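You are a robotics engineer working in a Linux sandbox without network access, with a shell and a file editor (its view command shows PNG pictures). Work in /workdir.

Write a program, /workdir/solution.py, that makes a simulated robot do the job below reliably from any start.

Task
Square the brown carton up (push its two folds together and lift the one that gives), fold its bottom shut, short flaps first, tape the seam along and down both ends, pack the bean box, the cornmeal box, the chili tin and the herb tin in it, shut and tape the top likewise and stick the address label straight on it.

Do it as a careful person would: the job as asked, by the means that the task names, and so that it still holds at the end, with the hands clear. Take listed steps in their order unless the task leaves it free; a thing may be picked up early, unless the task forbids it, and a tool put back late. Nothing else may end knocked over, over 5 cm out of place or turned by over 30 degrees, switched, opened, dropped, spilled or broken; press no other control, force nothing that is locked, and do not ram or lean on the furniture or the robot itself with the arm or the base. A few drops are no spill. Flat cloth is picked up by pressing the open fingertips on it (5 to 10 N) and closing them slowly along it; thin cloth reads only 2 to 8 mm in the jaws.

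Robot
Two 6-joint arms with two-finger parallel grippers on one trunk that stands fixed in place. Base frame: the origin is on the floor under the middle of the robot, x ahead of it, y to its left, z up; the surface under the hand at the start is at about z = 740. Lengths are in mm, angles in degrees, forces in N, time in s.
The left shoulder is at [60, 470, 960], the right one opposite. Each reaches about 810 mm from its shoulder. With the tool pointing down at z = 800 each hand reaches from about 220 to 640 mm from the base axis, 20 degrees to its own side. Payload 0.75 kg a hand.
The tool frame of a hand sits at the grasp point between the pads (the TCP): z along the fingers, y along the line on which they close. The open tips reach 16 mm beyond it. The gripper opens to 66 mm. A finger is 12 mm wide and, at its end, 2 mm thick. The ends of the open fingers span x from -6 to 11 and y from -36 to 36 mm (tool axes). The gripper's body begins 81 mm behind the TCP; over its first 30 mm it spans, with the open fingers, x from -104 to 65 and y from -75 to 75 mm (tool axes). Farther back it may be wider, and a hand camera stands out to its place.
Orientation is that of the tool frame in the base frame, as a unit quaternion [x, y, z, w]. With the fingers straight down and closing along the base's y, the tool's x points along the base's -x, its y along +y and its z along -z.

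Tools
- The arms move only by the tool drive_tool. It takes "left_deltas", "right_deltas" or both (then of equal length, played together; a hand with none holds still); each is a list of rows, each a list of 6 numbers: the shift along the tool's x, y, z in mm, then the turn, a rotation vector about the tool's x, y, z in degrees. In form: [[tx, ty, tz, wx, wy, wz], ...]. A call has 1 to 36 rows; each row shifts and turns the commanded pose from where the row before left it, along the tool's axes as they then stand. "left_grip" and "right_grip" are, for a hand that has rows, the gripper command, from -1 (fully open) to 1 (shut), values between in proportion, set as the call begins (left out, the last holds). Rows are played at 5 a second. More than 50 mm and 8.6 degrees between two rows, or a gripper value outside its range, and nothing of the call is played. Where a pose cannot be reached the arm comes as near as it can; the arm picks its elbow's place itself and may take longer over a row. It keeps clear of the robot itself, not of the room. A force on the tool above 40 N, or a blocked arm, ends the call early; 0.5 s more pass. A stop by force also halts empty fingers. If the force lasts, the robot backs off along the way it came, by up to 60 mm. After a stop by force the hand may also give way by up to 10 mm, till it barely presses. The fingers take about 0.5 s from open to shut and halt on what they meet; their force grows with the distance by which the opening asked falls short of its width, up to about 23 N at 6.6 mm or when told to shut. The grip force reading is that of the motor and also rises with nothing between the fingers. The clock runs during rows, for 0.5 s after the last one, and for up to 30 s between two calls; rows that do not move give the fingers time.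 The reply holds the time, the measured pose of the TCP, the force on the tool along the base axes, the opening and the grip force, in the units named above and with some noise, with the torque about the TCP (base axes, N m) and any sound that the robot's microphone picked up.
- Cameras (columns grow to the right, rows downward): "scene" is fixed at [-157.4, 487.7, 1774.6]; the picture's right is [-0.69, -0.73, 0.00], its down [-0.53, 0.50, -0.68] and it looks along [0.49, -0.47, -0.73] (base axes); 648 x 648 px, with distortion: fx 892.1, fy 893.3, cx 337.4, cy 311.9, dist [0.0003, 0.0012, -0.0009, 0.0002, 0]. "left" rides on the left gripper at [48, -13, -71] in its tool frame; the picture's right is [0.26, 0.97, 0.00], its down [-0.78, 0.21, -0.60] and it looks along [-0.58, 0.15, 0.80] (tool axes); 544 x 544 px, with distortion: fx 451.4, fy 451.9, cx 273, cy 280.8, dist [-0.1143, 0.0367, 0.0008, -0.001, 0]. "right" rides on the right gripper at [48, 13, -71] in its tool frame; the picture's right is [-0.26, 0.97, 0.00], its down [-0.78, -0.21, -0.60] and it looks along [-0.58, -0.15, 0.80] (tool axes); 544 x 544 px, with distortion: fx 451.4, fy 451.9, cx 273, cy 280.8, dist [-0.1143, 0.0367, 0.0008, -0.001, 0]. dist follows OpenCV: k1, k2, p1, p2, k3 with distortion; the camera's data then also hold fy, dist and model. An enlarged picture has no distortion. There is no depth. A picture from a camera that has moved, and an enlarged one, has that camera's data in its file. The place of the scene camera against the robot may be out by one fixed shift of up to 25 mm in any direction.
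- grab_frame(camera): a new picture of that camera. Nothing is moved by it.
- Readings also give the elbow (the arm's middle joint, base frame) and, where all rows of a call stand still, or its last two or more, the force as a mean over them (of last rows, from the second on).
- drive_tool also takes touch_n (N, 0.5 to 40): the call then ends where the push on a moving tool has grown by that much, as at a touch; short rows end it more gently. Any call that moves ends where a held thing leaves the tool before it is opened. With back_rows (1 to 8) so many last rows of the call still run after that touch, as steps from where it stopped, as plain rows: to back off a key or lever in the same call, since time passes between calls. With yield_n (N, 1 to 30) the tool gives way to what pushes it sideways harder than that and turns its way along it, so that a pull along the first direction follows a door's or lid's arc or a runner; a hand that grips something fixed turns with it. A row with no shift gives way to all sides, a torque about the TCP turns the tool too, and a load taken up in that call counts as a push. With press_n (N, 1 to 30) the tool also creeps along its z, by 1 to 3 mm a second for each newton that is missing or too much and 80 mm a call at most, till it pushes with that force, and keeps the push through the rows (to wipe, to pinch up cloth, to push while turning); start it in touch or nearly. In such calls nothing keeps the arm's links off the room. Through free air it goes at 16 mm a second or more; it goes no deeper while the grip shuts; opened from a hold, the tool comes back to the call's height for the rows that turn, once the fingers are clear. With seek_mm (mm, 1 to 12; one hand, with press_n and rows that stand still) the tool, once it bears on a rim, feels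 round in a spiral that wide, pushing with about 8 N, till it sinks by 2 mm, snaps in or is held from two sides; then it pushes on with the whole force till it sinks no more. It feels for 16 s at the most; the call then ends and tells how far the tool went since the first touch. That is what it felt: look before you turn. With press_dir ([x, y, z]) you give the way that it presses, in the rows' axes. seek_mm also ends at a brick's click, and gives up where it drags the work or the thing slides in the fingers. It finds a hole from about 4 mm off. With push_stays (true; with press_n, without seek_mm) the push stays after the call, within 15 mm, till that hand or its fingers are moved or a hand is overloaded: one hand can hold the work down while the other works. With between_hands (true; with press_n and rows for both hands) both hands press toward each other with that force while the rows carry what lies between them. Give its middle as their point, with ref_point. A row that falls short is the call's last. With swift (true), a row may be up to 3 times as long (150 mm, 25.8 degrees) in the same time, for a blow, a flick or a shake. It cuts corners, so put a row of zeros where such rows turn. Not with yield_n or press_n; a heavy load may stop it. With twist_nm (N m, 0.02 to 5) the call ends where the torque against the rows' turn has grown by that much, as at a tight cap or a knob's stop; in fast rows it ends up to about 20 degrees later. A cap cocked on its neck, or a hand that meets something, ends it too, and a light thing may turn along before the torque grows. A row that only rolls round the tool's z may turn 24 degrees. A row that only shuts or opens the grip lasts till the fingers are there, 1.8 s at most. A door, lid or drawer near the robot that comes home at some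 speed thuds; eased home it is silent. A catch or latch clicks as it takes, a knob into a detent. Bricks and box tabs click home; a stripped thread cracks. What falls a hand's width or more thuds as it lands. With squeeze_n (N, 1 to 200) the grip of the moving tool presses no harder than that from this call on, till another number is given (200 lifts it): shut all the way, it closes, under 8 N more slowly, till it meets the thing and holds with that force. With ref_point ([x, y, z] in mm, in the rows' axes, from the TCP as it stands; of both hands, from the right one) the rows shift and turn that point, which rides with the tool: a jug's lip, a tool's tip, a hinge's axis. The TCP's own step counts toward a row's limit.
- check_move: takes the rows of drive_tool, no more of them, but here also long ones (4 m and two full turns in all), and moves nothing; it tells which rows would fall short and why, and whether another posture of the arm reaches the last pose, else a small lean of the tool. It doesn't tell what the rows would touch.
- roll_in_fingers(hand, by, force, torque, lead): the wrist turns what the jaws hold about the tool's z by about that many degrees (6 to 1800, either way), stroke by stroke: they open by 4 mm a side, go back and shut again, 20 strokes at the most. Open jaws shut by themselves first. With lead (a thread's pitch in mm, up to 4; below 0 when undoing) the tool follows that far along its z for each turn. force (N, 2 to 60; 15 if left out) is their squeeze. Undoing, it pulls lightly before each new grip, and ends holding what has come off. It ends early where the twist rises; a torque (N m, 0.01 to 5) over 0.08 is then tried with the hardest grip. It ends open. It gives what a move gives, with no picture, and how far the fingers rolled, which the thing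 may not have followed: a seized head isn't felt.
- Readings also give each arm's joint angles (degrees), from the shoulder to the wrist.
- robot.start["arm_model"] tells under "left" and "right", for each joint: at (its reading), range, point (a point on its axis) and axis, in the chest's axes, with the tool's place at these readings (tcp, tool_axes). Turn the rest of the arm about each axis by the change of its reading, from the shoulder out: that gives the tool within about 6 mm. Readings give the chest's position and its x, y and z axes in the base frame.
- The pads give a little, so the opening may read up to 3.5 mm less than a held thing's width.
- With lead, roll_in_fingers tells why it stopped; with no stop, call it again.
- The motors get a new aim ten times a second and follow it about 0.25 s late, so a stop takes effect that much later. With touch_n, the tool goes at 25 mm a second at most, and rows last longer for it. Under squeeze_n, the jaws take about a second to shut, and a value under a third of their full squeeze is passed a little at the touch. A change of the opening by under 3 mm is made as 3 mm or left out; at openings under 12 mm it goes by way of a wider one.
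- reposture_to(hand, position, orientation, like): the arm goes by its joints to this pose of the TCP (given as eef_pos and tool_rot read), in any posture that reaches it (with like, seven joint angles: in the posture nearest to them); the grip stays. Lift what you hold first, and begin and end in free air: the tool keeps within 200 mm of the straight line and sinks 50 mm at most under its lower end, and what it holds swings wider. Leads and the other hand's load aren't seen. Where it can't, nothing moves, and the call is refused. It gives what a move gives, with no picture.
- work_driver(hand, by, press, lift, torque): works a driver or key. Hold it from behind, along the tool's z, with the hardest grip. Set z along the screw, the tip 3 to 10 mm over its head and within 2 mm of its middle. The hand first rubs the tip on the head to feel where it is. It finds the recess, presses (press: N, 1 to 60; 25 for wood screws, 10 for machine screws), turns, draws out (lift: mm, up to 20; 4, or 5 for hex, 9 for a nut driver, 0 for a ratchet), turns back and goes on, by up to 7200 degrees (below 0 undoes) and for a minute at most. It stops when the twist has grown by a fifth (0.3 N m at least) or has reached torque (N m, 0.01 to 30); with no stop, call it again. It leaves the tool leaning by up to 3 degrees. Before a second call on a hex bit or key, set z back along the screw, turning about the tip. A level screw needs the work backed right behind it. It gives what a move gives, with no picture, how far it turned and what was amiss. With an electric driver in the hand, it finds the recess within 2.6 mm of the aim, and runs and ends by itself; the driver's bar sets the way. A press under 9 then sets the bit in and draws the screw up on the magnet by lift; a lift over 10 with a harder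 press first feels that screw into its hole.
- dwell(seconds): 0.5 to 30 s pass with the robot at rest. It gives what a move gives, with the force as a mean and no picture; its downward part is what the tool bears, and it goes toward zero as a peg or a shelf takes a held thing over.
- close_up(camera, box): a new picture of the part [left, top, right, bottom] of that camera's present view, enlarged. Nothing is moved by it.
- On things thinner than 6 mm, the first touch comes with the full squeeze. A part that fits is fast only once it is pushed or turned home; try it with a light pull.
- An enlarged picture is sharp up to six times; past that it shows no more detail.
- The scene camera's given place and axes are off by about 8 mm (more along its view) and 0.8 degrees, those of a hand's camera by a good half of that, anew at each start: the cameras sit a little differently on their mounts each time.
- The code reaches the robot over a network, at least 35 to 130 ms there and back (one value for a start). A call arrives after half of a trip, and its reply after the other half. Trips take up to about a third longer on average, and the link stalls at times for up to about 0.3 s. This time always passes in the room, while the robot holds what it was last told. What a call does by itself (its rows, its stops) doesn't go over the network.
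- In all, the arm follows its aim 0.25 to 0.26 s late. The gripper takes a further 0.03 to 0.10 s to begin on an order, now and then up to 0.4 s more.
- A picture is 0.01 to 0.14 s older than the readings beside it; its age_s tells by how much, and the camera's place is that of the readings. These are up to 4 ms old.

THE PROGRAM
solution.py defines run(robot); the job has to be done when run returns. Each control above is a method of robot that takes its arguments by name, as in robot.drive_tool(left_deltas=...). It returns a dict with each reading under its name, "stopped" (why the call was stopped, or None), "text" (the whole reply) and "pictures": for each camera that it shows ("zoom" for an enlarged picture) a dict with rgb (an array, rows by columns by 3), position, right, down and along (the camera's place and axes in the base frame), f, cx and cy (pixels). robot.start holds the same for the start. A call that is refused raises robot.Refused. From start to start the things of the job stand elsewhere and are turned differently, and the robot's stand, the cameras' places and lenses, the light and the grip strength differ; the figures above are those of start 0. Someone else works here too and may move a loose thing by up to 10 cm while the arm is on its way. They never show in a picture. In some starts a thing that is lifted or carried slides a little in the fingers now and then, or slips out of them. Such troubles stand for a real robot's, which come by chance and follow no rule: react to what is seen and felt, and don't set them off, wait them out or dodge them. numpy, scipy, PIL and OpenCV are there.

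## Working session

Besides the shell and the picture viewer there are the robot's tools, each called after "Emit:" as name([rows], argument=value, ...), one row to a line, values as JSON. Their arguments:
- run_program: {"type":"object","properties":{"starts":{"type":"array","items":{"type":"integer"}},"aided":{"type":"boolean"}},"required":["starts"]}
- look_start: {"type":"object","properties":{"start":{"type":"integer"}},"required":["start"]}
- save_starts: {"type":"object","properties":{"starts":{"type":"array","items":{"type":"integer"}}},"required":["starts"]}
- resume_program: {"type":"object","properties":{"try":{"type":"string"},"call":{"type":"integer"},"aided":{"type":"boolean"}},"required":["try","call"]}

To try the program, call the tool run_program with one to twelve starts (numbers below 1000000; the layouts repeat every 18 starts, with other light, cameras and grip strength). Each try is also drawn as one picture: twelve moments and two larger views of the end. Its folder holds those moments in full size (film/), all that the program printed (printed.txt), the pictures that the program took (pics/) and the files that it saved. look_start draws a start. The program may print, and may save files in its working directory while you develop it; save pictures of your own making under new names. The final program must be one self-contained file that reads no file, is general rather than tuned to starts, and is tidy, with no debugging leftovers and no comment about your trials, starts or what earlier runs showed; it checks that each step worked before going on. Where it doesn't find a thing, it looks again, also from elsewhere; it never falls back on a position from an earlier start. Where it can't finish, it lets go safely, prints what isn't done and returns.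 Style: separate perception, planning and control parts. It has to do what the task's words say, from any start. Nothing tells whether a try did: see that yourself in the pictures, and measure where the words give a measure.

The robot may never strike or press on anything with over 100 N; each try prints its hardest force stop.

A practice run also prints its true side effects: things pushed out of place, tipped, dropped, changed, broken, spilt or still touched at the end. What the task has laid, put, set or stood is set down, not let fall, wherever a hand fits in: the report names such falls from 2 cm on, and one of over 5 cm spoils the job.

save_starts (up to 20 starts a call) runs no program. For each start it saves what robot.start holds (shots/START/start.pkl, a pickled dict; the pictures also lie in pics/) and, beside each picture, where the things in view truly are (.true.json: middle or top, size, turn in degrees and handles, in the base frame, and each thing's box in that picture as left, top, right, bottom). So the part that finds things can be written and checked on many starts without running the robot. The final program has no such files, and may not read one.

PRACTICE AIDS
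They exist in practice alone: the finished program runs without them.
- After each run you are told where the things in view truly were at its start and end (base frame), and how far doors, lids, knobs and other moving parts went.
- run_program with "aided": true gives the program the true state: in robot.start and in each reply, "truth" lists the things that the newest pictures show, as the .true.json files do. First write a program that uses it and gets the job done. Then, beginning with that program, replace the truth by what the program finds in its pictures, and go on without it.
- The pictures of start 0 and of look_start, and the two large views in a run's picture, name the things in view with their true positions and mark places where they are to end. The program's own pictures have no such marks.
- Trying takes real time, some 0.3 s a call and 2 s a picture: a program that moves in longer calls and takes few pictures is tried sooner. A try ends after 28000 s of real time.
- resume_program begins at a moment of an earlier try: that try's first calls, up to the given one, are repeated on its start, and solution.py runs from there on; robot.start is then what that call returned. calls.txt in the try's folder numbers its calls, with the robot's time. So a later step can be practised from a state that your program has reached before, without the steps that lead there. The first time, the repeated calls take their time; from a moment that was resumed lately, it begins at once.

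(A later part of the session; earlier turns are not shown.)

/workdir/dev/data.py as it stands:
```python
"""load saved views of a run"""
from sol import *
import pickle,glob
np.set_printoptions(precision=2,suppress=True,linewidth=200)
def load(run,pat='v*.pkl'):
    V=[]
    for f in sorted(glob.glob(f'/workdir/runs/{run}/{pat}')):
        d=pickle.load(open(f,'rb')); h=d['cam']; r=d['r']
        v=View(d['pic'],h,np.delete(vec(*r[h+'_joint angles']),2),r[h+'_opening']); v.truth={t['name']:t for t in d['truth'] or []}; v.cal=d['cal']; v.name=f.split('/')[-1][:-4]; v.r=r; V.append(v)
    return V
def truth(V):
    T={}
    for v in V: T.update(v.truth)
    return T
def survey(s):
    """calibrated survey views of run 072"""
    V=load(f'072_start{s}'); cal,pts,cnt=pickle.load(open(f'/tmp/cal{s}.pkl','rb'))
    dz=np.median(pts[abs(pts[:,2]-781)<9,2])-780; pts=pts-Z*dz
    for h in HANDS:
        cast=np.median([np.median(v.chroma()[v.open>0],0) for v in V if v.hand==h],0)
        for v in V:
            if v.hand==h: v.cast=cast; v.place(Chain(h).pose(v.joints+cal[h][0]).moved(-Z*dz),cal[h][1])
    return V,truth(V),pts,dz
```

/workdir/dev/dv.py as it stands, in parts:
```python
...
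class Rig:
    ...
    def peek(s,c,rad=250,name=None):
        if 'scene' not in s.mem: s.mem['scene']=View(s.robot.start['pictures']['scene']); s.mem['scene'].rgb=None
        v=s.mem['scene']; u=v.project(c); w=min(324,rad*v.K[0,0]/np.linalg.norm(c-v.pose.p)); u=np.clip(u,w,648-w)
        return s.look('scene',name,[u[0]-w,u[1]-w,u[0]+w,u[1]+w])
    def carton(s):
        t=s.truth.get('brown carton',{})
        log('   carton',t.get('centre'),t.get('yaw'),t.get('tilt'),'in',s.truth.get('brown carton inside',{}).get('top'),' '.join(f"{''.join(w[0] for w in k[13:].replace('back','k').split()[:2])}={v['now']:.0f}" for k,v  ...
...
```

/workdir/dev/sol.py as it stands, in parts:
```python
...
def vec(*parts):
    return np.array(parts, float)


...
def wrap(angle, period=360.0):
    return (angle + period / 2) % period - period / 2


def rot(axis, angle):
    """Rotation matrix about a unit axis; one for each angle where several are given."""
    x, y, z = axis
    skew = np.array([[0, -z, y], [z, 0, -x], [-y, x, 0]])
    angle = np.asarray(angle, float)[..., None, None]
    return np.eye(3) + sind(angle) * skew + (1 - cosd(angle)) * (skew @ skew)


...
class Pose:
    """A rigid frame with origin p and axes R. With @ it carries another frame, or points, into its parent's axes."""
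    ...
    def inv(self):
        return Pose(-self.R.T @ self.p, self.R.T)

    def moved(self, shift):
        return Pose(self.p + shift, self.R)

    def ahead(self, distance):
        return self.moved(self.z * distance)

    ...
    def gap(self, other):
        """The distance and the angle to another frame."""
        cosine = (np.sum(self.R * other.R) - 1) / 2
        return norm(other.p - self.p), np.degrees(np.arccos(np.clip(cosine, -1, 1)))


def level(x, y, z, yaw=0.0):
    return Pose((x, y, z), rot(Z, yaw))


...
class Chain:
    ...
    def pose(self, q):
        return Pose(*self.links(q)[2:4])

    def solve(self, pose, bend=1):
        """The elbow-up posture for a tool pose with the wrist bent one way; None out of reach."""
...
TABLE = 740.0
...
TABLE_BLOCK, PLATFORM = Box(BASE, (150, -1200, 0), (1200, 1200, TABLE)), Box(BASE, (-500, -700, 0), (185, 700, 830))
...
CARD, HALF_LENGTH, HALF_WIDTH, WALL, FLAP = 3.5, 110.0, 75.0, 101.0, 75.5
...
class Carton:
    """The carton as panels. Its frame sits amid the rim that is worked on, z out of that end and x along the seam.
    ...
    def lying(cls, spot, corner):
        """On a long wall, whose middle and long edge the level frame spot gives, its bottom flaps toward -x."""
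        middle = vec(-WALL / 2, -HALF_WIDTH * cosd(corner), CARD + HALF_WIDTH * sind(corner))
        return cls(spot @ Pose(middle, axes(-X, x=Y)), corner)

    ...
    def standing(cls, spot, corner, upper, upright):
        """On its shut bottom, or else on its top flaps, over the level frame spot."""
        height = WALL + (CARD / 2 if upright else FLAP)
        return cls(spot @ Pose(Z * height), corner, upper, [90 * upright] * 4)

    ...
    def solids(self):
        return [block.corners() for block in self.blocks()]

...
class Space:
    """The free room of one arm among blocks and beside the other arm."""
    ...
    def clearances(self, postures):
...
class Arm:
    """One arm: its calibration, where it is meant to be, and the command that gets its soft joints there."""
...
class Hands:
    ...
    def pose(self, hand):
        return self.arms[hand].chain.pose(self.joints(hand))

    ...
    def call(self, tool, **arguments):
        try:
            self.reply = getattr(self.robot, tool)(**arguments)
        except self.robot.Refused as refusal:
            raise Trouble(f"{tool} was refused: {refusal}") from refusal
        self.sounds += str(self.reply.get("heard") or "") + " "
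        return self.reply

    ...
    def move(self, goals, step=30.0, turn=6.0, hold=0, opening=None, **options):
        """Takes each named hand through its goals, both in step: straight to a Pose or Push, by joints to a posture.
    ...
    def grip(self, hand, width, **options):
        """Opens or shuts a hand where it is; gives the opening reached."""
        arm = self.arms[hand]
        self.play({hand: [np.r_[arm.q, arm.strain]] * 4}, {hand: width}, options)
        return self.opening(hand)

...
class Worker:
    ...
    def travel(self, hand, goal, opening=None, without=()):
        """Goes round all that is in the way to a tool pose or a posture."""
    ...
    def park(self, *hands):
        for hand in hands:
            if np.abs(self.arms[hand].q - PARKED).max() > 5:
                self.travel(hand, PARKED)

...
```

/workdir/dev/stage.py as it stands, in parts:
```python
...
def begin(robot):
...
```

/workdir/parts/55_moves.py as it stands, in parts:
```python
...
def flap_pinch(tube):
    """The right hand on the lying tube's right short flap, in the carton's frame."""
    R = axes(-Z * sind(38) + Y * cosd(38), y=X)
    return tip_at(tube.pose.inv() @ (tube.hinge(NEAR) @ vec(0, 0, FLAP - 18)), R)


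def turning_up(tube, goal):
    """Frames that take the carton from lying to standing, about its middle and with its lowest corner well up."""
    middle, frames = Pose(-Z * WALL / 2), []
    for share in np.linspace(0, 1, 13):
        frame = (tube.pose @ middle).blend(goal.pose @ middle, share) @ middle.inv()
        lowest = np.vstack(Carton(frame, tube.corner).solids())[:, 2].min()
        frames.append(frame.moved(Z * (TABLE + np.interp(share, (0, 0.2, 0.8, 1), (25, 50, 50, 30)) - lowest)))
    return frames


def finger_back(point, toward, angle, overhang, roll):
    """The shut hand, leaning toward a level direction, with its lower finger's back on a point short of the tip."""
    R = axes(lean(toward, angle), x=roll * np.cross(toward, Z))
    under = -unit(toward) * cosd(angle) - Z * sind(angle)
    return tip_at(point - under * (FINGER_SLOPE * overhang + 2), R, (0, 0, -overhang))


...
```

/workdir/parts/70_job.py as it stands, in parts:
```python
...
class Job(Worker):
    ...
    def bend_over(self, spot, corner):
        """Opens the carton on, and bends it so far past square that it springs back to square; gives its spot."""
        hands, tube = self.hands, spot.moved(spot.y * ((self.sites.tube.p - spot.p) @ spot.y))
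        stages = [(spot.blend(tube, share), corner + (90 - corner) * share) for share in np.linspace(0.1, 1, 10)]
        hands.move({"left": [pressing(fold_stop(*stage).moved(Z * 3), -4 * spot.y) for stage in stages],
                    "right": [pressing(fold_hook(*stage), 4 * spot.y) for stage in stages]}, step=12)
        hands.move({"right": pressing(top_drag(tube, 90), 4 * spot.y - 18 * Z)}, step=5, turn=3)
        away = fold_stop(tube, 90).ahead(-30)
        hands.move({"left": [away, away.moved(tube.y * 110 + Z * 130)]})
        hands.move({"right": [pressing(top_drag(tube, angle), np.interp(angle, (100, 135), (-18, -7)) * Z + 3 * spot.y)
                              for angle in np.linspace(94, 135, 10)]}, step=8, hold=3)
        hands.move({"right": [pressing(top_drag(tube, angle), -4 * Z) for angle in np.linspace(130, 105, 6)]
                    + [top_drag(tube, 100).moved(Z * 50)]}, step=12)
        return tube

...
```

```bash
cd /workdir; python3 - <<'E'
p='parts/55_moves.py'; s=open(p).read()
a=s.index("def turning_up"); b=s.index("def finger_back")
s=s[:a]+'''def turning_up(tube, goal):
    """Frames that take the carton from lying to standing. Its far edge stays on the table while its weight would skew it."""
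    middle, frames = Pose(-Z * WALL / 2), []
    first, last = (tube.pose @ middle).p, (goal.pose @ middle).p
    for share in np.linspace(0, 1, 13)[1:]:
        R = rot(Z, share * wrap(goal.pose.yaw - tube.pose.yaw)) @ tube.pose.R @ rot(X, 90 * share)
        frame = Pose(first + share * (last - first), R) @ middle.inv()
        lowest = np.vstack(Carton(frame, tube.corner).solids())[:, 2].min()
        frames.append(frame.moved(Z * (TABLE + np.interp(share, (0.65, 0.85), (-1, 15)) - lowest)))
    return frames


'''+s[b:]
open(p,'w').write(s)
p='parts/70_job.py'; s=open(p).read()
s=s.replace('''np.linspace(94, 135, 10)]}, step=8, hold=3)''','''np.linspace(94, 135, 10)]}, step=8)
        hands.call("dwell", seconds=8)''')
open(p,'w').write(s)
E
./build; cat > /tmp/t.py <<'E'
from data import *
a=Arm('right')
for sp in(level(373,-207,740,1),level(415,-200,740,-10)):
  tube=Carton.lying(sp,88); goal=Carton.standing(level(380,-115,740,-8),88,(0,)*4,False); F=turning_up(tube,goal)
  print(F[-1].gap(goal.pose))
  for f in F[::2]:
    q=a.chain.solve(f@flap_pinch(tube)); P=np.vstack(Carton(f,88).solids()); lo=P[P[:,2]<785]; print(q.astype(int),int(Space(a,[PLATFORM],opening=3).clearances(q)[0]),lo.min(0)[:2].round(),lo.max(0)[:2].round())
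E
./py /tmp/t.py
cat > dev/exp.py <<'E'
from stage import *
def stand(P,self):
        hands, tube = self.hands, self.scene.carton
        goal = Carton.standing(self.sites.station, tube.corner, (0, 0, 0, 0), False)
        pinch = flap_pinch(tube)
        def see(): P.peek(vec(380,-160,850),260); P.carton()
        self.park("left")
        self.travel("right", (tube.pose @ pinch).ahead(-50), 40)
        hands.move({"right": tube.pose @ pinch}, step=12); see()
        hands.grip("right", 0, squeeze_n=200); see()
        F=[frame @ pinch for frame in turning_up(tube, goal)]
        for i in range(0,12,3): hands.move({"right": F[i:i+3]}, step=20); see()
        hands.move({"right": goal.pose @ pinch}, step=6); see()
        hands.grip("right", 30); see()
        hands.move({"right": (goal.pose @ pinch).ahead(-50)}, step=15); see()
        hands.call('dwell',seconds=20); see()
def run(robot):
    P,J,n=begin(robot); P.quiet=True; stand(P,J)
E
```

```text
(np.float64(15.0), np.float64(0.0))
[ 63  -8 149 -48  39 109] 52 [ 226. -326.] [502. -70.]
[ 61  -7 129 -18  58  95] 84 [ 344. -322.] [500. -86.]
[ 55  -3 113   0  69  96] 122 [ 301. -289.] [492. -79.]
[ 49  -1 107  14  70 102] 151 [ 294. -230.] [ 484. -105.]
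[ 45  -3 110  29  61 106] 173 [ 266. -152.] [484. -83.]
[ 44  -7 121  47  42 105] 178 [ 264. -218.] [495. -61.]
(np.float64(15.0), np.float64(0.0))
[ 63   0 138 -44  45 113] 58 [ 251. -335.] [555. -46.]
[ 60   0 120 -17  61 100] 100 [ 360. -320.] [540. -90.]
[ 54   1 107   0  70 101] 132 [ 317. -281.] [521. -83.]
[ 49   1 103  14  69 106] 159 [ 305. -220.] [ 505. -111.]
[ 45  -2 108  28  60 109] 178 [ 276. -145.] [496. -86.]
[ 45  -7 120  47  41 106] 180 [ 266. -218.] [500. -60.]
```

Emit:
resume_program(try="074_start9", call=177, aided=true)

```text
start 9: the program ran to its end; ended at 380 s after 22 calls; force stops 0; side effects: none; picture: runs/075_start9/film.png
truly, at the start (base frame, mm): brown carton middle [389.0, -235.0, 742.0], turned -118.0 degrees; bean box middle [282.0, -37.0, 760.0], turned -14.0 degrees; brown carton inside top [350.0, -214.0, 818.0], turned -118.0 degrees; cornmeal box middle [427.0, -15.0, 760.0], turned 56.0 degrees; chili tin middle [262.0, 57.0, 760.0], turned 108.0 degrees; herb tin middle [442.0, 104.0, 760.0], turned -178.0 degrees; address label middle [570.0, 36.0, 815.0], turned -102.0 degrees; brown carton left bottom flap middle [331.0, -164.0, 748.0], turned to 0.0 degrees (shut 90.0, open 0.0); brown carton front bottom flap middle [311.0, -193.0, 742.0], turned to 0.0 degrees (shut 90.0, open 0.0); brown carton left wall middle [406.0, -204.0, 748.0], turned to 2.0 degrees (shut 90.0, open 0.0); brown carton back bottom flap middle [240.0, -325.0, 751.0], turned to 0.0 degrees (shut 90.0, open 0.0); brown carton back wall middle [318.0, -367.0, 751.0], turned to 178.0 degrees (shut 90.0, open 0.0); brown carton right bottom flap middle [227.0, -358.0, 744.0], turned to -0.0 degrees (shut 90.0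, open 0.0); brown carton left top flap middle [481.0, -244.0, 748.0], turned to 0.0 degrees (shut 90.0, open 0.0); brown carton front top flap middle [468.0, -277.0, 742.0], turned to 0.0 degrees (shut 90.0, open 0.0); brown carton right wall middle [302.0, -398.0, 744.0], turned to 2.0 degrees (shut 90.0, open 0.0)
truly, at the end (base frame, mm): brown carton middle [389.0, -34.0, 866.0], turned 176.0 degrees; bean box middle [338.0, 183.0, 760.0], turned 0.0 degrees; chili tin middle [262.0, 57.0, 760.0], turned 108.0 degrees; herb tin middle [609.0, 172.0, 760.0], turned -178.0 degrees; address label middle [570.0, 36.0, 815.0], turned -102.0 degrees; brown carton right bottom flap middle [267.0, -102.0, 951.0], turned to -0.1 degrees (shut 90.0, open 0.0); brown carton back bottom flap middle [369.0, -186.0, 955.0], turned to -0.5 degrees (shut 90.0, open 0.0); brown carton right wall middle [267.0, -103.0, 866.0], turned to 86.1 degrees (shut 90.0, open 0.0); brown carton back wall middle [369.0, -186.0, 866.0], turned to 93.9 degrees (shut 90.0, open 0.0); brown carton front bottom flap middle [389.0, -34.0, 955.0], turned to 0.0 degrees (shut 90.0, open 0.0); brown carton right top flap middle [267.0, -102.0, 782.0], turned to 0.0 degrees (shut 90.0, open 0.0); brown carton left bottom flap middle [490.0, -118.0, 951.0], turned to 0.0 degrees (shut 90.0, open 0.0); brown carton back top flap middle [369.0, -186.0, 778.0], turned to -0.0 degrees (shut 90.0, open 0.0); brown carton left wall middle [490.0, -118.0, 866.0], turned to 86.1 degrees (shut 90.0, open 0.0); brown carton front top flap middle [389.0, -35.0, 778.0], turned to 1.3 degrees (shut 90.0, open 0.0); brown carton left top flap middle [490.0, -118.0, 782.0], turned to 0.0 degrees (shut 90.0, open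 0.0)
truly, parts that move: brown carton left bottom flap turns from 90 (shut) to 0 (open) degrees: 0 at the start, 0 to 0 on the way, 0 at the end; brown carton front bottom flap turns from 90 (shut) to 0 (open) degrees: 0 at the start, 0 to 0 on the way, 0 at the end; brown carton left wall turns from 90 (shut) to 0 (open) degrees: 2 at the start, 2 to 135 on the way, 86.1 at the end; brown carton back bottom flap turns from 90 (shut) to 0 (open) degrees: 0 at the start, -0.5 to 0 on the way, -0.5 at the end; brown carton back wall turns from 90 (shut) to 0 (open) degrees: 178 at the start, 45 to 178 on the way, 93.9 at the end; brown carton right bottom flap turns from 90 (shut) to 0 (open) degrees: -0 at the start, -3.2 to 1.5 on the way, -0.1 at the end; brown carton left top flap turns from 90 (shut) to 0 (open) degrees: 0 at the start, 0 to 0 on the way, 0 at the end; brown carton front top flap turns from 90 (shut) to 0 (open) degrees: 0 at the start, 0 to 1.5 on the way, 1.3 at the end
```

```bash
cd /workdir; N=50 W=150 ./last 5 260
```

```text
/workdir/runs/075_start9
resumed (np.float64(0.0), '/workdir/runs/074_start9/ck_0177_stand.pkl')
   carton [371.0, -207.0, 742.0] -89.0 0 in [327.0, -208.0, 818.0] kb=0 kt=0 kw=94 fb=0 ft=0 lb=0 lt=0 lw=87 rb=0 rt=0 rw=86
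   carton [371.0, -209.0, 742.0] -88.0 0 in [327.0, -211.0, 819.0] kb=0 kt=0 kw=91 fb=0 ft=0 lb=0 lt=0 lw=87 rb=-0 rt=0 rw=89
   carton [341.0, -173.0, 789.0] -111.0 22 in [329.0, -168.0, 877.0] kb=0 kt=0 kw=91 fb=0 ft=1 lb=0 lt=0 lw=87 rb=2 rt=0 rw=89
   carton [337.0, -124.0, 829.0] -137.0 44 in [352.0, -139.0, 915.0] kb=0 kt=0 kw=92 fb=0 ft=2 lb=0 lt=0 lw=87 rb=1 rt=0 rw=88
   carton [354.0, -75.0, 860.0] -162.0 67 in [372.0, -124.0, 931.0] kb=0 kt=0 kw=91 fb=0 ft=2 lb=0 lt=0 lw=87 rb=-1 rt=0 rw=89
   carton [384.0, -34.0, 873.0] 176.0 90 in [382.0, -111.0, 918.0] kb=0 kt=0 kw=94 fb=0 ft=1 lb=0 lt=0 lw=87 rb=-3 rt=0 rw=86
   carton [390.0, -33.0, 867.0] 176.0 90 in [385.0, -109.0, 912.0] kb=-0 kt=0 kw=94 fb=0 ft=1 lb=0 lt=0 lw=87 rb=-0 rt=0 rw=86
   carton [389.0, -34.0, 866.0] 176.0 90 in [384.0, -110.0, 911.0] kb=-0 kt=-0 kw=94 fb=0 ft=1 lb=0 lt=0 lw=87 rb=-0 rt=0 rw=86
   carton [389.0, -34.0, 866.0] 176.0 90 in [384.0, -110.0, 911.0] kb=-0 kt=-0 kw=94 fb=0 ft=1 lb=0 lt=0 lw=86 rb=-0 rt=0 rw=86
   carton [389.0, -34.0, 866.0] 176.0 90 in [384.0, -110.0, 911.0] kb=-0 kt=-0 kw=94 fb=0 ft=1 lb=0 lt=0 lw=86 rb=-0 rt=0 rw=86
```

```bash
cd /workdir && ls && wc -l parts/*.py && cat build && cat dev/stage.py && cat dev/exp.py && cat solution.py && cat last
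```

```text
build
dev
last
parts
pics
py
runs
shots
solution.py
start0
   18 parts/00_head.py
  135 parts/10_geometry.py
   97 parts/20_arm.py
  145 parts/30_things.py
  183 parts/40_views.py
  162 parts/45_finding.py
   75 parts/50_routes.py
  132 parts/55_moves.py
   95 parts/57_choices.py
  195 parts/60_control.py
  175 parts/65_skills.py
  131 parts/70_job.py
 1543 total
#!/bin/bash
cd /workdir; first=1; for f in parts/*.py; do [ $first = 1 ] || printf '\n\n'; first=0; cat $f; done > dev/sol.py
"""runs stages of the Job with checkpoints; resumes by matching robot.start"""
from h import *
import glob,re
_fit=sol.fit_outline
def _logged(*a,**k):
    r=_fit(*a,**k); log('   fit',r[0],'+-',r[1],round(r[2],2)); return r
sol.fit_outline=_logged
def checkpoint(P,J,name):
    H=J.hands; r,rep=H.robot,H.reply; H.robot=None; H.reply={a:b for a,b in rep.items() if a not in('pictures','text')}
    with open(f'ck_{P.calls:04d}_{name}.pkl','wb') as f: pickle.dump((H.reply['time'],H.reply['left_joint angles']+H.reply['right_joint angles']),f); pickle.dump((P.calls,name,J.__dict__,P.truth),f)
    H.robot,H.reply=r,rep; log(f'== CK {P.calls} before {name} t={rep["time"]}')
def begin(robot):
    s=os.getcwd().split('_start')[-1]; st=robot.start
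    P=Proxy(robot); J=Job(P); name=None
    if st['time']>0:
        best=None
        for f in sorted(glob.glob(f'/workdir/runs/*_start{s}/ck_*.pkl')):
            with open(f,'rb') as fh: t,q=pickle.load(fh)
            e=abs(t-st['time'])+np.abs(vec(*q)-(st['left_joint angles']+st['right_joint angles'])).sum()
            if best is None or e<=best[0]: best=e,f
        with open(best[1],'rb') as fh: pickle.load(fh); P.calls,name,d,P.truth=pickle.load(fh)
        J.__dict__.update(d); J.hands.robot=P; J.hands.reply=st; log('resumed',best)
    P.hands=J.hands; P.scene=None
    f=f'/workdir/runs/scene_{s}.pkl'
    if 'scene' in (st.get('pictures') or {}) and st['time']==0: pickle.dump({a:b for a,b in st['pictures']['scene'].items()},open(f,'wb'))
    if os.path.exists(f): P.scene=dv.View(pickle.load(open(f,'rb')))
    return P,J,name
def report(P,J):
    K=J.scene.carton; f=J.scene.spots.get('flat carton')
    P.peek((K.pose.p-Z*40) if K else f.p-Y*60 if f else vec(400,-100,740),330); P.carton()
    if K: log('   est',K.pose.p,'yaw',round(K.pose.yaw,1),'corner',round(K.corner,1),K.upper)
    elif f: log('   est',f.p,round(f.yaw-90,1))
def stages(robot,names,until=None,loud=()):
    P,J,first=begin(robot)
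    names=names[names.index(first) if first else 0:]
    for n in names:
        if n!=first and n!='survey': P.quiet=True; J.hands.call('dwell',seconds=0.5); checkpoint(P,J,n)
        if n==until: break
        P.quiet=n not in loud
        try: getattr(J,n)() if isinstance(n,str) else n(P,J)
        except Trouble as e: log('TROUBLE',n,e,[f'{f.name}:{f.lineno}' for f in traceback.extract_tb(e.__traceback__)[1:]]); report(P,J); break
        report(P,J)
    return P,J
from stage import *
def stand(P,self):
        hands, tube = self.hands, self.scene.carton
        goal = Carton.standing(self.sites.station, tube.corner, (0, 0, 0, 0), False)
        pinch = flap_pinch(tube)
        def see(): P.peek(vec(380,-160,850),260); P.carton()
        self.park("left")
        self.travel("right", (tube.pose @ pinch).ahead(-50), 40)
        hands.move({"right": tube.pose @ pinch}, step=12); see()
        hands.grip("right", 0, squeeze_n=200); see()
        F=[frame @ pinch for frame in turning_up(tube, goal)]
        for i in range(0,12,3): hands.move({"right": F[i:i+3]}, step=20); see()
        hands.move({"right": goal.pose @ pinch}, step=6); see()
        hands.grip("right", 30); see()
        hands.move({"right": (goal.pose @ pinch).ahead(-50)}, step=15); see()
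        hands.call('dwell',seconds=20); see()
def run(robot):
    P,J,n=begin(robot); P.quiet=True; stand(P,J)
import sys, shutil, traceback
sys.path.insert(0,'/workdir/dev')
def run(robot):
    shutil.copy('/workdir/dev/exp.py','exp_used.txt'); shutil.copy('/workdir/dev/sol.py','sol_used.txt')
    import exp
    try: exp.run(robot)
    except Exception: exp.log(traceback.format_exc()[-900:])
#!/bin/bash
# last [cols size [files]]: print log of newest run and montage
d=$(ls -dt /workdir/runs/* | head -1); [ -n "$R" ] && d=/workdir/runs/$R; echo $d; cd $d; cut -c1-${W:-200} log.txt | tail -${N:-60}; tail -5 printed.txt | cut -c1-300
if [ -n "$1" ]; then c=$1; s=$2; shift; shift; /workdir/py -c "import cv2,numpy;cv2.imwrite('/workdir/pics/a.jpg',numpy.zeros((8,8),numpy.uint8))"; /workdir/py /workdir/dev/mont.py $c $s ${@:-v*.jpg} 2>/dev/null; fi
```

```bash
cd /workdir && cat parts/00_head.py parts/10_geometry.py parts/20_arm.py parts/30_things.py
```

```text
"""Squares a carton up, tapes its bottom, packs it, tapes its top and labels it.

The file has five parts: geometry, models (of the arms and of the things), perception, planning and control; the
job that uses them comes last. Lengths are in mm, angles in degrees and forces in N, all in the base frame.
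"""
import itertools
from collections import namedtuple

import cv2
import numpy as np
from scipy import ndimage, sparse
from scipy.sparse.csgraph import dijkstra
from scipy.spatial import cKDTree
from scipy.spatial.transform import Rotation


class Trouble(Exception):
    """A step did not go as planned."""
# ======================================================================================================================
# Geometry
# ======================================================================================================================

X, Y, Z = np.eye(3)


def vec(*parts):
    return np.array(parts, float)


def norm(v):
    return np.linalg.norm(v, axis=-1)


def unit(v):
    v = np.asarray(v, float)
    return v / np.maximum(norm(v), 1e-12)[..., None]


def sind(angle):
    return np.sin(np.radians(angle))


def cosd(angle):
    return np.cos(np.radians(angle))


def heading(v):
    return np.degrees(np.arctan2(v[1], v[0]))


def wrap(angle, period=360.0):
    return (angle + period / 2) % period - period / 2


def rot(axis, angle):
    """Rotation matrix about a unit axis; one for each angle where several are given."""
    x, y, z = axis
    skew = np.array([[0, -z, y], [z, 0, -x], [-y, x, 0]])
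    angle = np.asarray(angle, float)[..., None, None]
    return np.eye(3) + sind(angle) * skew + (1 - cosd(angle)) * (skew @ skew)


def rotvec(matrix):
    return Rotation.from_matrix(matrix).as_rotvec(degrees=True)


def from_rotvec(v):
    return rot(unit(v), norm(v))


def axes(z, x=None, y=None):
    """The rotation with this z whose x (or y) lies nearest to the hint."""
    z = unit(z)
    x = np.cross(y, z) if x is None else np.asarray(x, float)
    x = unit(x - z * (x @ z))
    return np.stack([x, np.cross(z, x), z], 1)


def lean(toward, angle):
    """Straight down, swung by an angle toward a level direction."""
    return unit(toward) * sind(angle) - Z * cosd(angle)


class Pose:
    """A rigid frame with origin p and axes R. With @ it carries another frame, or points, into its parent's axes."""

    def __init__(self, p=(0, 0, 0), R=None):
        self.p = np.array(p, float)
        self.R = np.eye(3) if R is None else np.array(R, float)

    def __matmul__(self, other):
        if isinstance(other, Pose):
            return Pose(self.p + self.R @ other.p, self.R @ other.R)
        return np.asarray(other, float) @ self.R.T + self.p

    x = property(lambda self: self.R[:, 0])
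    y = property(lambda self: self.R[:, 1])
    z = property(lambda self: self.R[:, 2])
    yaw = property(lambda self: heading(self.x))

    def inv(self):
        return Pose(-self.R.T @ self.p, self.R.T)

    def moved(self, shift):
        return Pose(self.p + shift, self.R)

    def ahead(self, distance):
        return self.moved(self.z * distance)

    def turned(self, axis, angle, about=None):
        about = self.p if about is None else about
        turn = rot(axis, angle)
        return Pose(about + turn @ (self.p - about), turn @ self.R)

    def blend(self, other, share):
        return Pose(self.p + share * (other.p - self.p), self.R @ from_rotvec(share * rotvec(self.R.T @ other.R)))

    def gap(self, other):
        """The distance and the angle to another frame."""
        cosine = (np.sum(self.R * other.R) - 1) / 2
        return norm(other.p - self.p), np.degrees(np.arccos(np.clip(cosine, -1, 1)))


def level(x, y, z, yaw=0.0):
    return Pose((x, y, z), rot(Z, yaw))


def nudge(six):
    """The frame for a shift and a rotation vector."""
    return Pose(six[:3], from_rotvec(six[3:6]))


class Box:
    """A block between two corners in a frame."""

    def __init__(self, frame, low, high):
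        self.pose = frame @ Pose((vec(*low) + high) / 2)
        self.half = np.abs(vec(*high) - low) / 2

    def distance(self, points):
        """How far points lie outside; negative inside."""
        beyond = np.abs((points - self.pose.p) @ self.pose.R) - self.half
        return norm(np.maximum(beyond, 0)) + np.minimum(beyond.max(-1), 0)

    def corners(self):
        return self.pose @ (np.array(list(itertools.product((-1, 1), repeat=3))) * self.half)

    def balls(self, size=18):
        """Rows of centre and radius that fill the block."""
        radius = min(size, max(self.half.min(), 6))
        spans = [np.linspace(-s, s, int(np.ceil(s / radius)) + 1) for s in np.maximum(self.half - radius, 0)]
        centres = self.pose @ np.array(list(itertools.product(*spans)))
        return np.c_[centres, np.full(len(centres), 1.15 * radius)]
# ======================================================================================================================
# Models: the arms
# ======================================================================================================================

HANDS = ("left", "right")
SIDE = {"left": 1, "right": -1}
OTHER = {"left": "right", "right": "left"}
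JOINT_RANGE = np.array([[-175, 175], [-104, 70], [2, 178], [-175, 175], [-105, 126], [-175, 175]], float)
FULL_OPENING, GRASP_OPENING = 66.0, 62.0
FINGERTIP = vec(2.5, 0, 16)
FINGER_SLOPE = 0.293


class Chain:
    """Kinematics of one arm. Joint angles are the six that move, from the shoulder to the wrist."""

    UPPER, FORE, TOOL, CRANK = 305.9, 300.0, 200.0, 11.3

    def __init__(self, hand):
        self.sense = -SIDE[hand]
        self.shoulder = vec(60, 470 * SIDE[hand], 960)

    def links(self, q):
        """Elbow, wrist, tool point, tool axes and joint axes, for one posture or an array of them."""
        q = np.moveaxis(np.asarray(q, float), -1, 0)
        base = rot(Z, self.sense * q[0])
        fore = base @ rot(Y, q[1] + q[2] - 90)
        bent = fore @ rot(X, self.sense * q[3]) @ rot(Y, q[4])
        tool = bent @ rot(X, self.sense * q[5]) @ rot(Y, 90)
        elbow = self.shoulder + (base @ rot(Y, q[1] + self.CRANK))[..., 2] * self.UPPER
        wrist = elbow + fore[..., 0] * self.FORE
        spins = [self.sense * base[..., 2], base[..., 1], base[..., 1],
                 self.sense * fore[..., 0], bent[..., 1], self.sense * bent[..., 0]]
        return elbow, wrist, wrist + tool[..., 2] * self.TOOL, tool, spins

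    def pose(self, q):
        return Pose(*self.links(q)[2:4])

    def solve(self, pose, bend=1):
        """The elbow-up posture for a tool pose with the wrist bent one way; None out of reach."""
        span = pose.p - pose.z * self.TOOL - self.shoulder
        length = norm(span)
        if not 60 < length < self.UPPER + self.FORE - 1:
            return None
        slant = np.degrees(np.arccos(span[2] / length))
        upper, fore = (np.degrees(np.arccos((a * a + length ** 2 - b * b) / (2 * a * length)))
                       for a, b in ((self.UPPER, self.FORE), (self.FORE, self.UPPER)))
        m = (rot(Z, heading(span)) @ rot(Y, slant + fore - 90)).T @ pose.R @ rot(Y, -90)
        wrist = np.degrees([self.sense * np.arctan2(bend * m[1, 0], -bend * m[2, 0]),
                            bend * np.arccos(np.clip(m[0, 0], -1, 1)),
                            self.sense * np.arctan2(bend * m[0, 1], bend * m[0, 2])])
        return vec(self.sense * heading(span), slant - upper - self.CRANK, upper + fore + self.CRANK, *wrist)

    def torques(self, q, force, point):
        """Joint torques (N m) of a force on the hand."""
        elbow, wrist, _, _, spins = self.links(q)
        pivots = np.array([self.shoulder, self.shoulder, elbow, wrist, wrist, wrist])
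        return np.sum(np.cross(point - pivots, force) * spins, 1) / 1000

    def own_weight(self, q):
        """Joint torques (N m) of the arm's own weight."""
        elbow, wrist, point, tool, _ = self.links(q)
        masses = ((7.8, self.shoulder + 0.68 * (elbow - self.shoulder), 2), (7.2, elbow + 0.7 * (wrist - elbow), 3),
                  (7.4, point + tool @ vec(-10, 0, -115), 6))
        return sum(self.torques(q, -weight * Z, at) * (np.arange(6) < joints) for weight, at, joints in masses)

    def balls(self, q, tool_balls):
        """Centres (postures, balls, 3) and radii of balls that cover the arm and what rides on the tool."""
        elbow, wrist, point, tool, _ = self.links(np.atleast_2d(q))
        centres = [self.shoulder + share * (elbow - self.shoulder) for share in (0.55, 0.8, 1.0)]
        centres += [elbow + share * (wrist - elbow) for share in np.linspace(0.15, 1, 7)]
        riding = point[:, None] + tool_balls[:, :3] @ tool.transpose(0, 2, 1)
        return np.concatenate([np.stack(centres, 1), riding], 1), np.r_[[48] * 3, [40] * 7, tool_balls[:, 3]]


def slack(q):
    """Degrees to the nearest joint limit, or to the straight wrist where the arm loses a freedom."""
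    if q is None:
        return -np.inf
    return min((q - JOINT_RANGE[:, 0]).min(), (JOINT_RANGE[:, 1] - q).min(), abs(q[4]) - 6, q[2] - 20)


def gripper_balls(hand, opening):
    """Rows of centre and radius, in tool axes, that cover the gripper."""
    finger = [(2.5 + side * x, y, z, radius) for side in (-1, 1) for x, y, z, radius in
              ((3, 2, 12, 4), (5, 3, 3, 6), (7, 5, -9, 8), (10, 8, -24, 10), (13, 11, -42, 13), (8, 10, -61, 13))]
    balls = [(x, side * (y + opening / 2), z, radius) for x, y, z, radius in finger for side in (-1, 1)]
    balls += [(0, y, -81, 17) for y in np.linspace(-60, 60, 7)]
    balls += [(48, -13 * SIDE[hand], -80, 19), (30, -8 * SIDE[hand], -92, 18), (-82, 0, -117, 28), (-48, 0, -125, 20),
              (-5, 0, -112, 33), (-5, 0, -148, 35)]
    return np.array(balls, float)


def camera_mount(hand):
    """The nominal frame of a hand's camera in tool axes."""
    side = SIDE[hand]
    return Pose((48, -13 * side, -71), axes((-0.58, 0.15 * side, 0.80), x=(0.26 * side, 0.97, 0)))
# ======================================================================================================================
# Models: the things
# ======================================================================================================================

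TABLE = 740.0
BASE = Pose()
TABLE_BLOCK, PLATFORM = Box(BASE, (150, -1200, 0), (1200, 1200, TABLE)), Box(BASE, (-500, -700, 0), (185, 700, 830))

FAR, LEFT, NEAR, RIGHT = range(4)
CARD, HALF_LENGTH, HALF_WIDTH, WALL, FLAP = 3.5, 110.0, 75.0, 101.0, 75.5
TAPE_CELLS = 17


class Carton:
    """The carton as panels. Its frame sits amid the rim that is worked on, z out of that end and x along the seam.

    corner is the angle between the walls (90 when square); upper and lower are the flaps' angles at that end and at
    the other one, 0 in line with their walls and 90 shut.
    """

    def __init__(self, pose, corner=90.0, upper=(0, 0, 0, 0), lower=(0, 0, 0, 0)):
        self.pose, self.corner, self.upper, self.lower = pose, corner, vec(*upper), vec(*lower)

    @classmethod
    def lying(cls, spot, corner):
        """On a long wall, whose middle and long edge the level frame spot gives, its bottom flaps toward -x."""
        middle = vec(-WALL / 2, -HALF_WIDTH * cosd(corner), CARD + HALF_WIDTH * sind(corner))
        return cls(spot @ Pose(middle, axes(-X, x=Y)), corner)

    @classmethod
    def standing(cls, spot, corner, upper, upright):
        """On its shut bottom, or else on its top flaps, over the level frame spot."""
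        height = WALL + (CARD / 2 if upright else FLAP)
        return cls(spot @ Pose(Z * height), corner, upper, [90 * upright] * 4)

    def wall(self, side):
        """The frame amid a wall's upper hinge: y along it, x outward. Also the wall's half length and its inset."""
        across = vec(cosd(self.corner), sind(self.corner), 0)
        out, middle, half, inset = ((np.cross(across, Z), X * HALF_LENGTH, HALF_WIDTH, CARD) if side in (FAR, NEAR)
                                    else (Y, across * HALF_WIDTH, HALF_LENGTH, 0))
        sign = 1 if side in (FAR, LEFT) else -1
        return self.pose @ Pose(sign * (middle + out * CARD / 2) - Z * inset, axes(Z, x=sign * out)), half, inset

    def hinge(self, side):
        return self.wall(side)[0]

    def flap(self, side, angle=None):
        frame, half, inset = self.wall(side)
        turn = Pose(R=rot(Y, -(self.upper[side] if angle is None else angle)))
        half -= 3 if inset else 1
        return Box(frame @ turn, (-CARD / 2, -half, 0), (CARD / 2, half, FLAP))

    def body(self):
        """The walls, and the lower flaps with them."""
        panels = []
        for side in range(4):
            frame, half, inset = self.wall(side)
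            depth = WALL - 2 * inset
            panels.append(Box(frame, (-CARD / 2, -half, -depth), (CARD / 2, half, 0)))
            half -= 3 if inset else 1
            panels.append(Box(frame @ Pose(-Z * depth, rot(Y, self.lower[side])), (-CARD / 2, -half, -FLAP),
                              (CARD / 2, half, 0)))
        return panels

    def blocks(self, without=()):
        return self.body() + [self.flap(side) for side in range(4) if side not in without]

    def solids(self):
        return [block.corners() for block in self.blocks()]

    def with_flaps(self, angles):
        """The same carton with the upper flaps of a dict at other angles."""
        return Carton(self.pose, self.corner, [angles.get(side, self.upper[side]) for side in range(4)], self.lower)


def rectangle(x, y, z, middle=(0, 0)):
    """Points round a level rectangle of these half sides."""
    along, across = np.arange(-x, x, 1.0), np.arange(-y, y, 1.0)
    sides = [(t, y) for t in along] + [(-t, -y) for t in along] + [(x, -t) for t in across] + [(-x, t) for t in across]
    return np.c_[np.add(sides, middle), np.full(len(sides), z)]


def circle(radius, z, middle=(0, 0), count=90):
    angles = np.linspace(0, 360, count, endpoint=False)
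    return np.c_[middle[0] + radius * cosd(angles), middle[1] + radius * sind(angles), np.full(count, z)]


# A kind of loose thing, in a level frame on the table: blocks that hold it, the marks of its top (tint, weight,
# points), the turn after which it looks the same, the cell that it is sought with and the least score of a find.
Kind = namedtuple("Kind", "blocks marks period cell least")
GOODS_HEIGHT, GOODS_WIDTH, LABEL_HEIGHT, GUN_HEIGHT = 40.0, 50.0, 75.5, 29.0


def goods_kind(hue, length):
    """A box or, as long as it is wide, a tin: a white top in a coloured frame."""
    def ring(inset):
        if length == GOODS_WIDTH:
            return circle(GOODS_WIDTH / 2 - inset, GOODS_HEIGHT)
        return rectangle(length / 2 - inset, GOODS_WIDTH / 2 - inset, GOODS_HEIGHT)

    marks = [(hue, 1, ring(1.5)), (hue, -0.8, ring(5.5)), ("bright", 0.6, ring(5.5)), ("bright", -0.6, ring(1.5))]
    block = (-length / 2, -GOODS_WIDTH / 2, 0), (length / 2, GOODS_WIDTH / 2, GOODS_HEIGHT)
    return Kind([block], marks, 0 if length == GOODS_WIDTH else 180, 2.5, 0.55)


GOODS = {"bean box": goods_kind("blue", 105), "cornmeal box": goods_kind("yellow", 105),
         "chili tin": goods_kind("red", 50), "herb tin": goods_kind("green", 50)}

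# The label on its feeder: the frame lies under the label's middle, x from its free end toward the feeder.
LABEL = Kind([((-36, -61, 0), (87, 61, LABEL_HEIGHT)), ((-57, -38, LABEL_HEIGHT - 4), (0, 38, LABEL_HEIGHT))],
             [("bright", 1, rectangle(55, 36, LABEL_HEIGHT)), ("bright", -0.7, rectangle(59, 40, LABEL_HEIGHT)),
              ("bright", -0.6, rectangle(46, 49, LABEL_HEIGHT, (26, 0))[46 + 46:])], 360, 3.0, 0.2)

# The tape gun on its side: the frame lies under the roller, x from the handle toward the roller, y toward the roll.
HANDLE, ROLL = (-230, 32.6), (-108.5, 58)
GUN = Kind([((-295, 21, 13), (-165, 44, 45)), ((-165, 3, 0), (-53, 113, 58)), ((-60, -12, 0), (12, 45, 58))],
           [("red", 1, rectangle(62, 8, 45, HANDLE)), ("red", -0.5, rectangle(68, 14, 45, HANDLE)),
            ("red", 1, circle(33, 56, ROLL)), ("red", -1, circle(41, 56, ROLL))], 360, 4.0, 0.6)

# The flat carton, in the frame of Carton.lying.
FLAT = Kind([((-126, -262, 0), (126, 112, 12))],
            [("brown", 1, rectangle(120, 180, 8, (0, -75))), ("brown", -1, rectangle(133, 192, 8, (0, -75)))], 180, 6.0, 0.4)


KINDS = {**GOODS, "label": LABEL, "tape gun": GUN, "flat carton": FLAT}

# Until the table has been seen, all of it counts as laden, and its far side as walled off.
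UNSEEN = [Box(BASE, (150, -1200, 0), (1200, 1200, 835)), Box(Pose((570, 0, TABLE), rot(Y, 12)), (0, -900, 0), (300, 900, 340))]


def blocks_of(kind, spot):
    return [Box(spot, low, high) for low, high in kind.blocks]


class Scene:
    """What is known of the room: fixed blocks, the spot of each loose thing on the table, and the opened carton."""

    def __init__(self):
        self.fixed, self.spots, self.carton, self.bare = UNSEEN, {}, None, None

    def blocks(self, without=()):
        """All that is in the way, but for the named things; "table" and "carton" may be named too."""
        blocks = [PLATFORM] + self.fixed + ([] if "table" in without else [TABLE_BLOCK])
        blocks += [block for name, spot in self.spots.items() if name not in without for block in blocks_of(KINDS[name], spot)]
        return blocks if self.carton is None or "carton" in without else blocks + self.carton.blocks()
```

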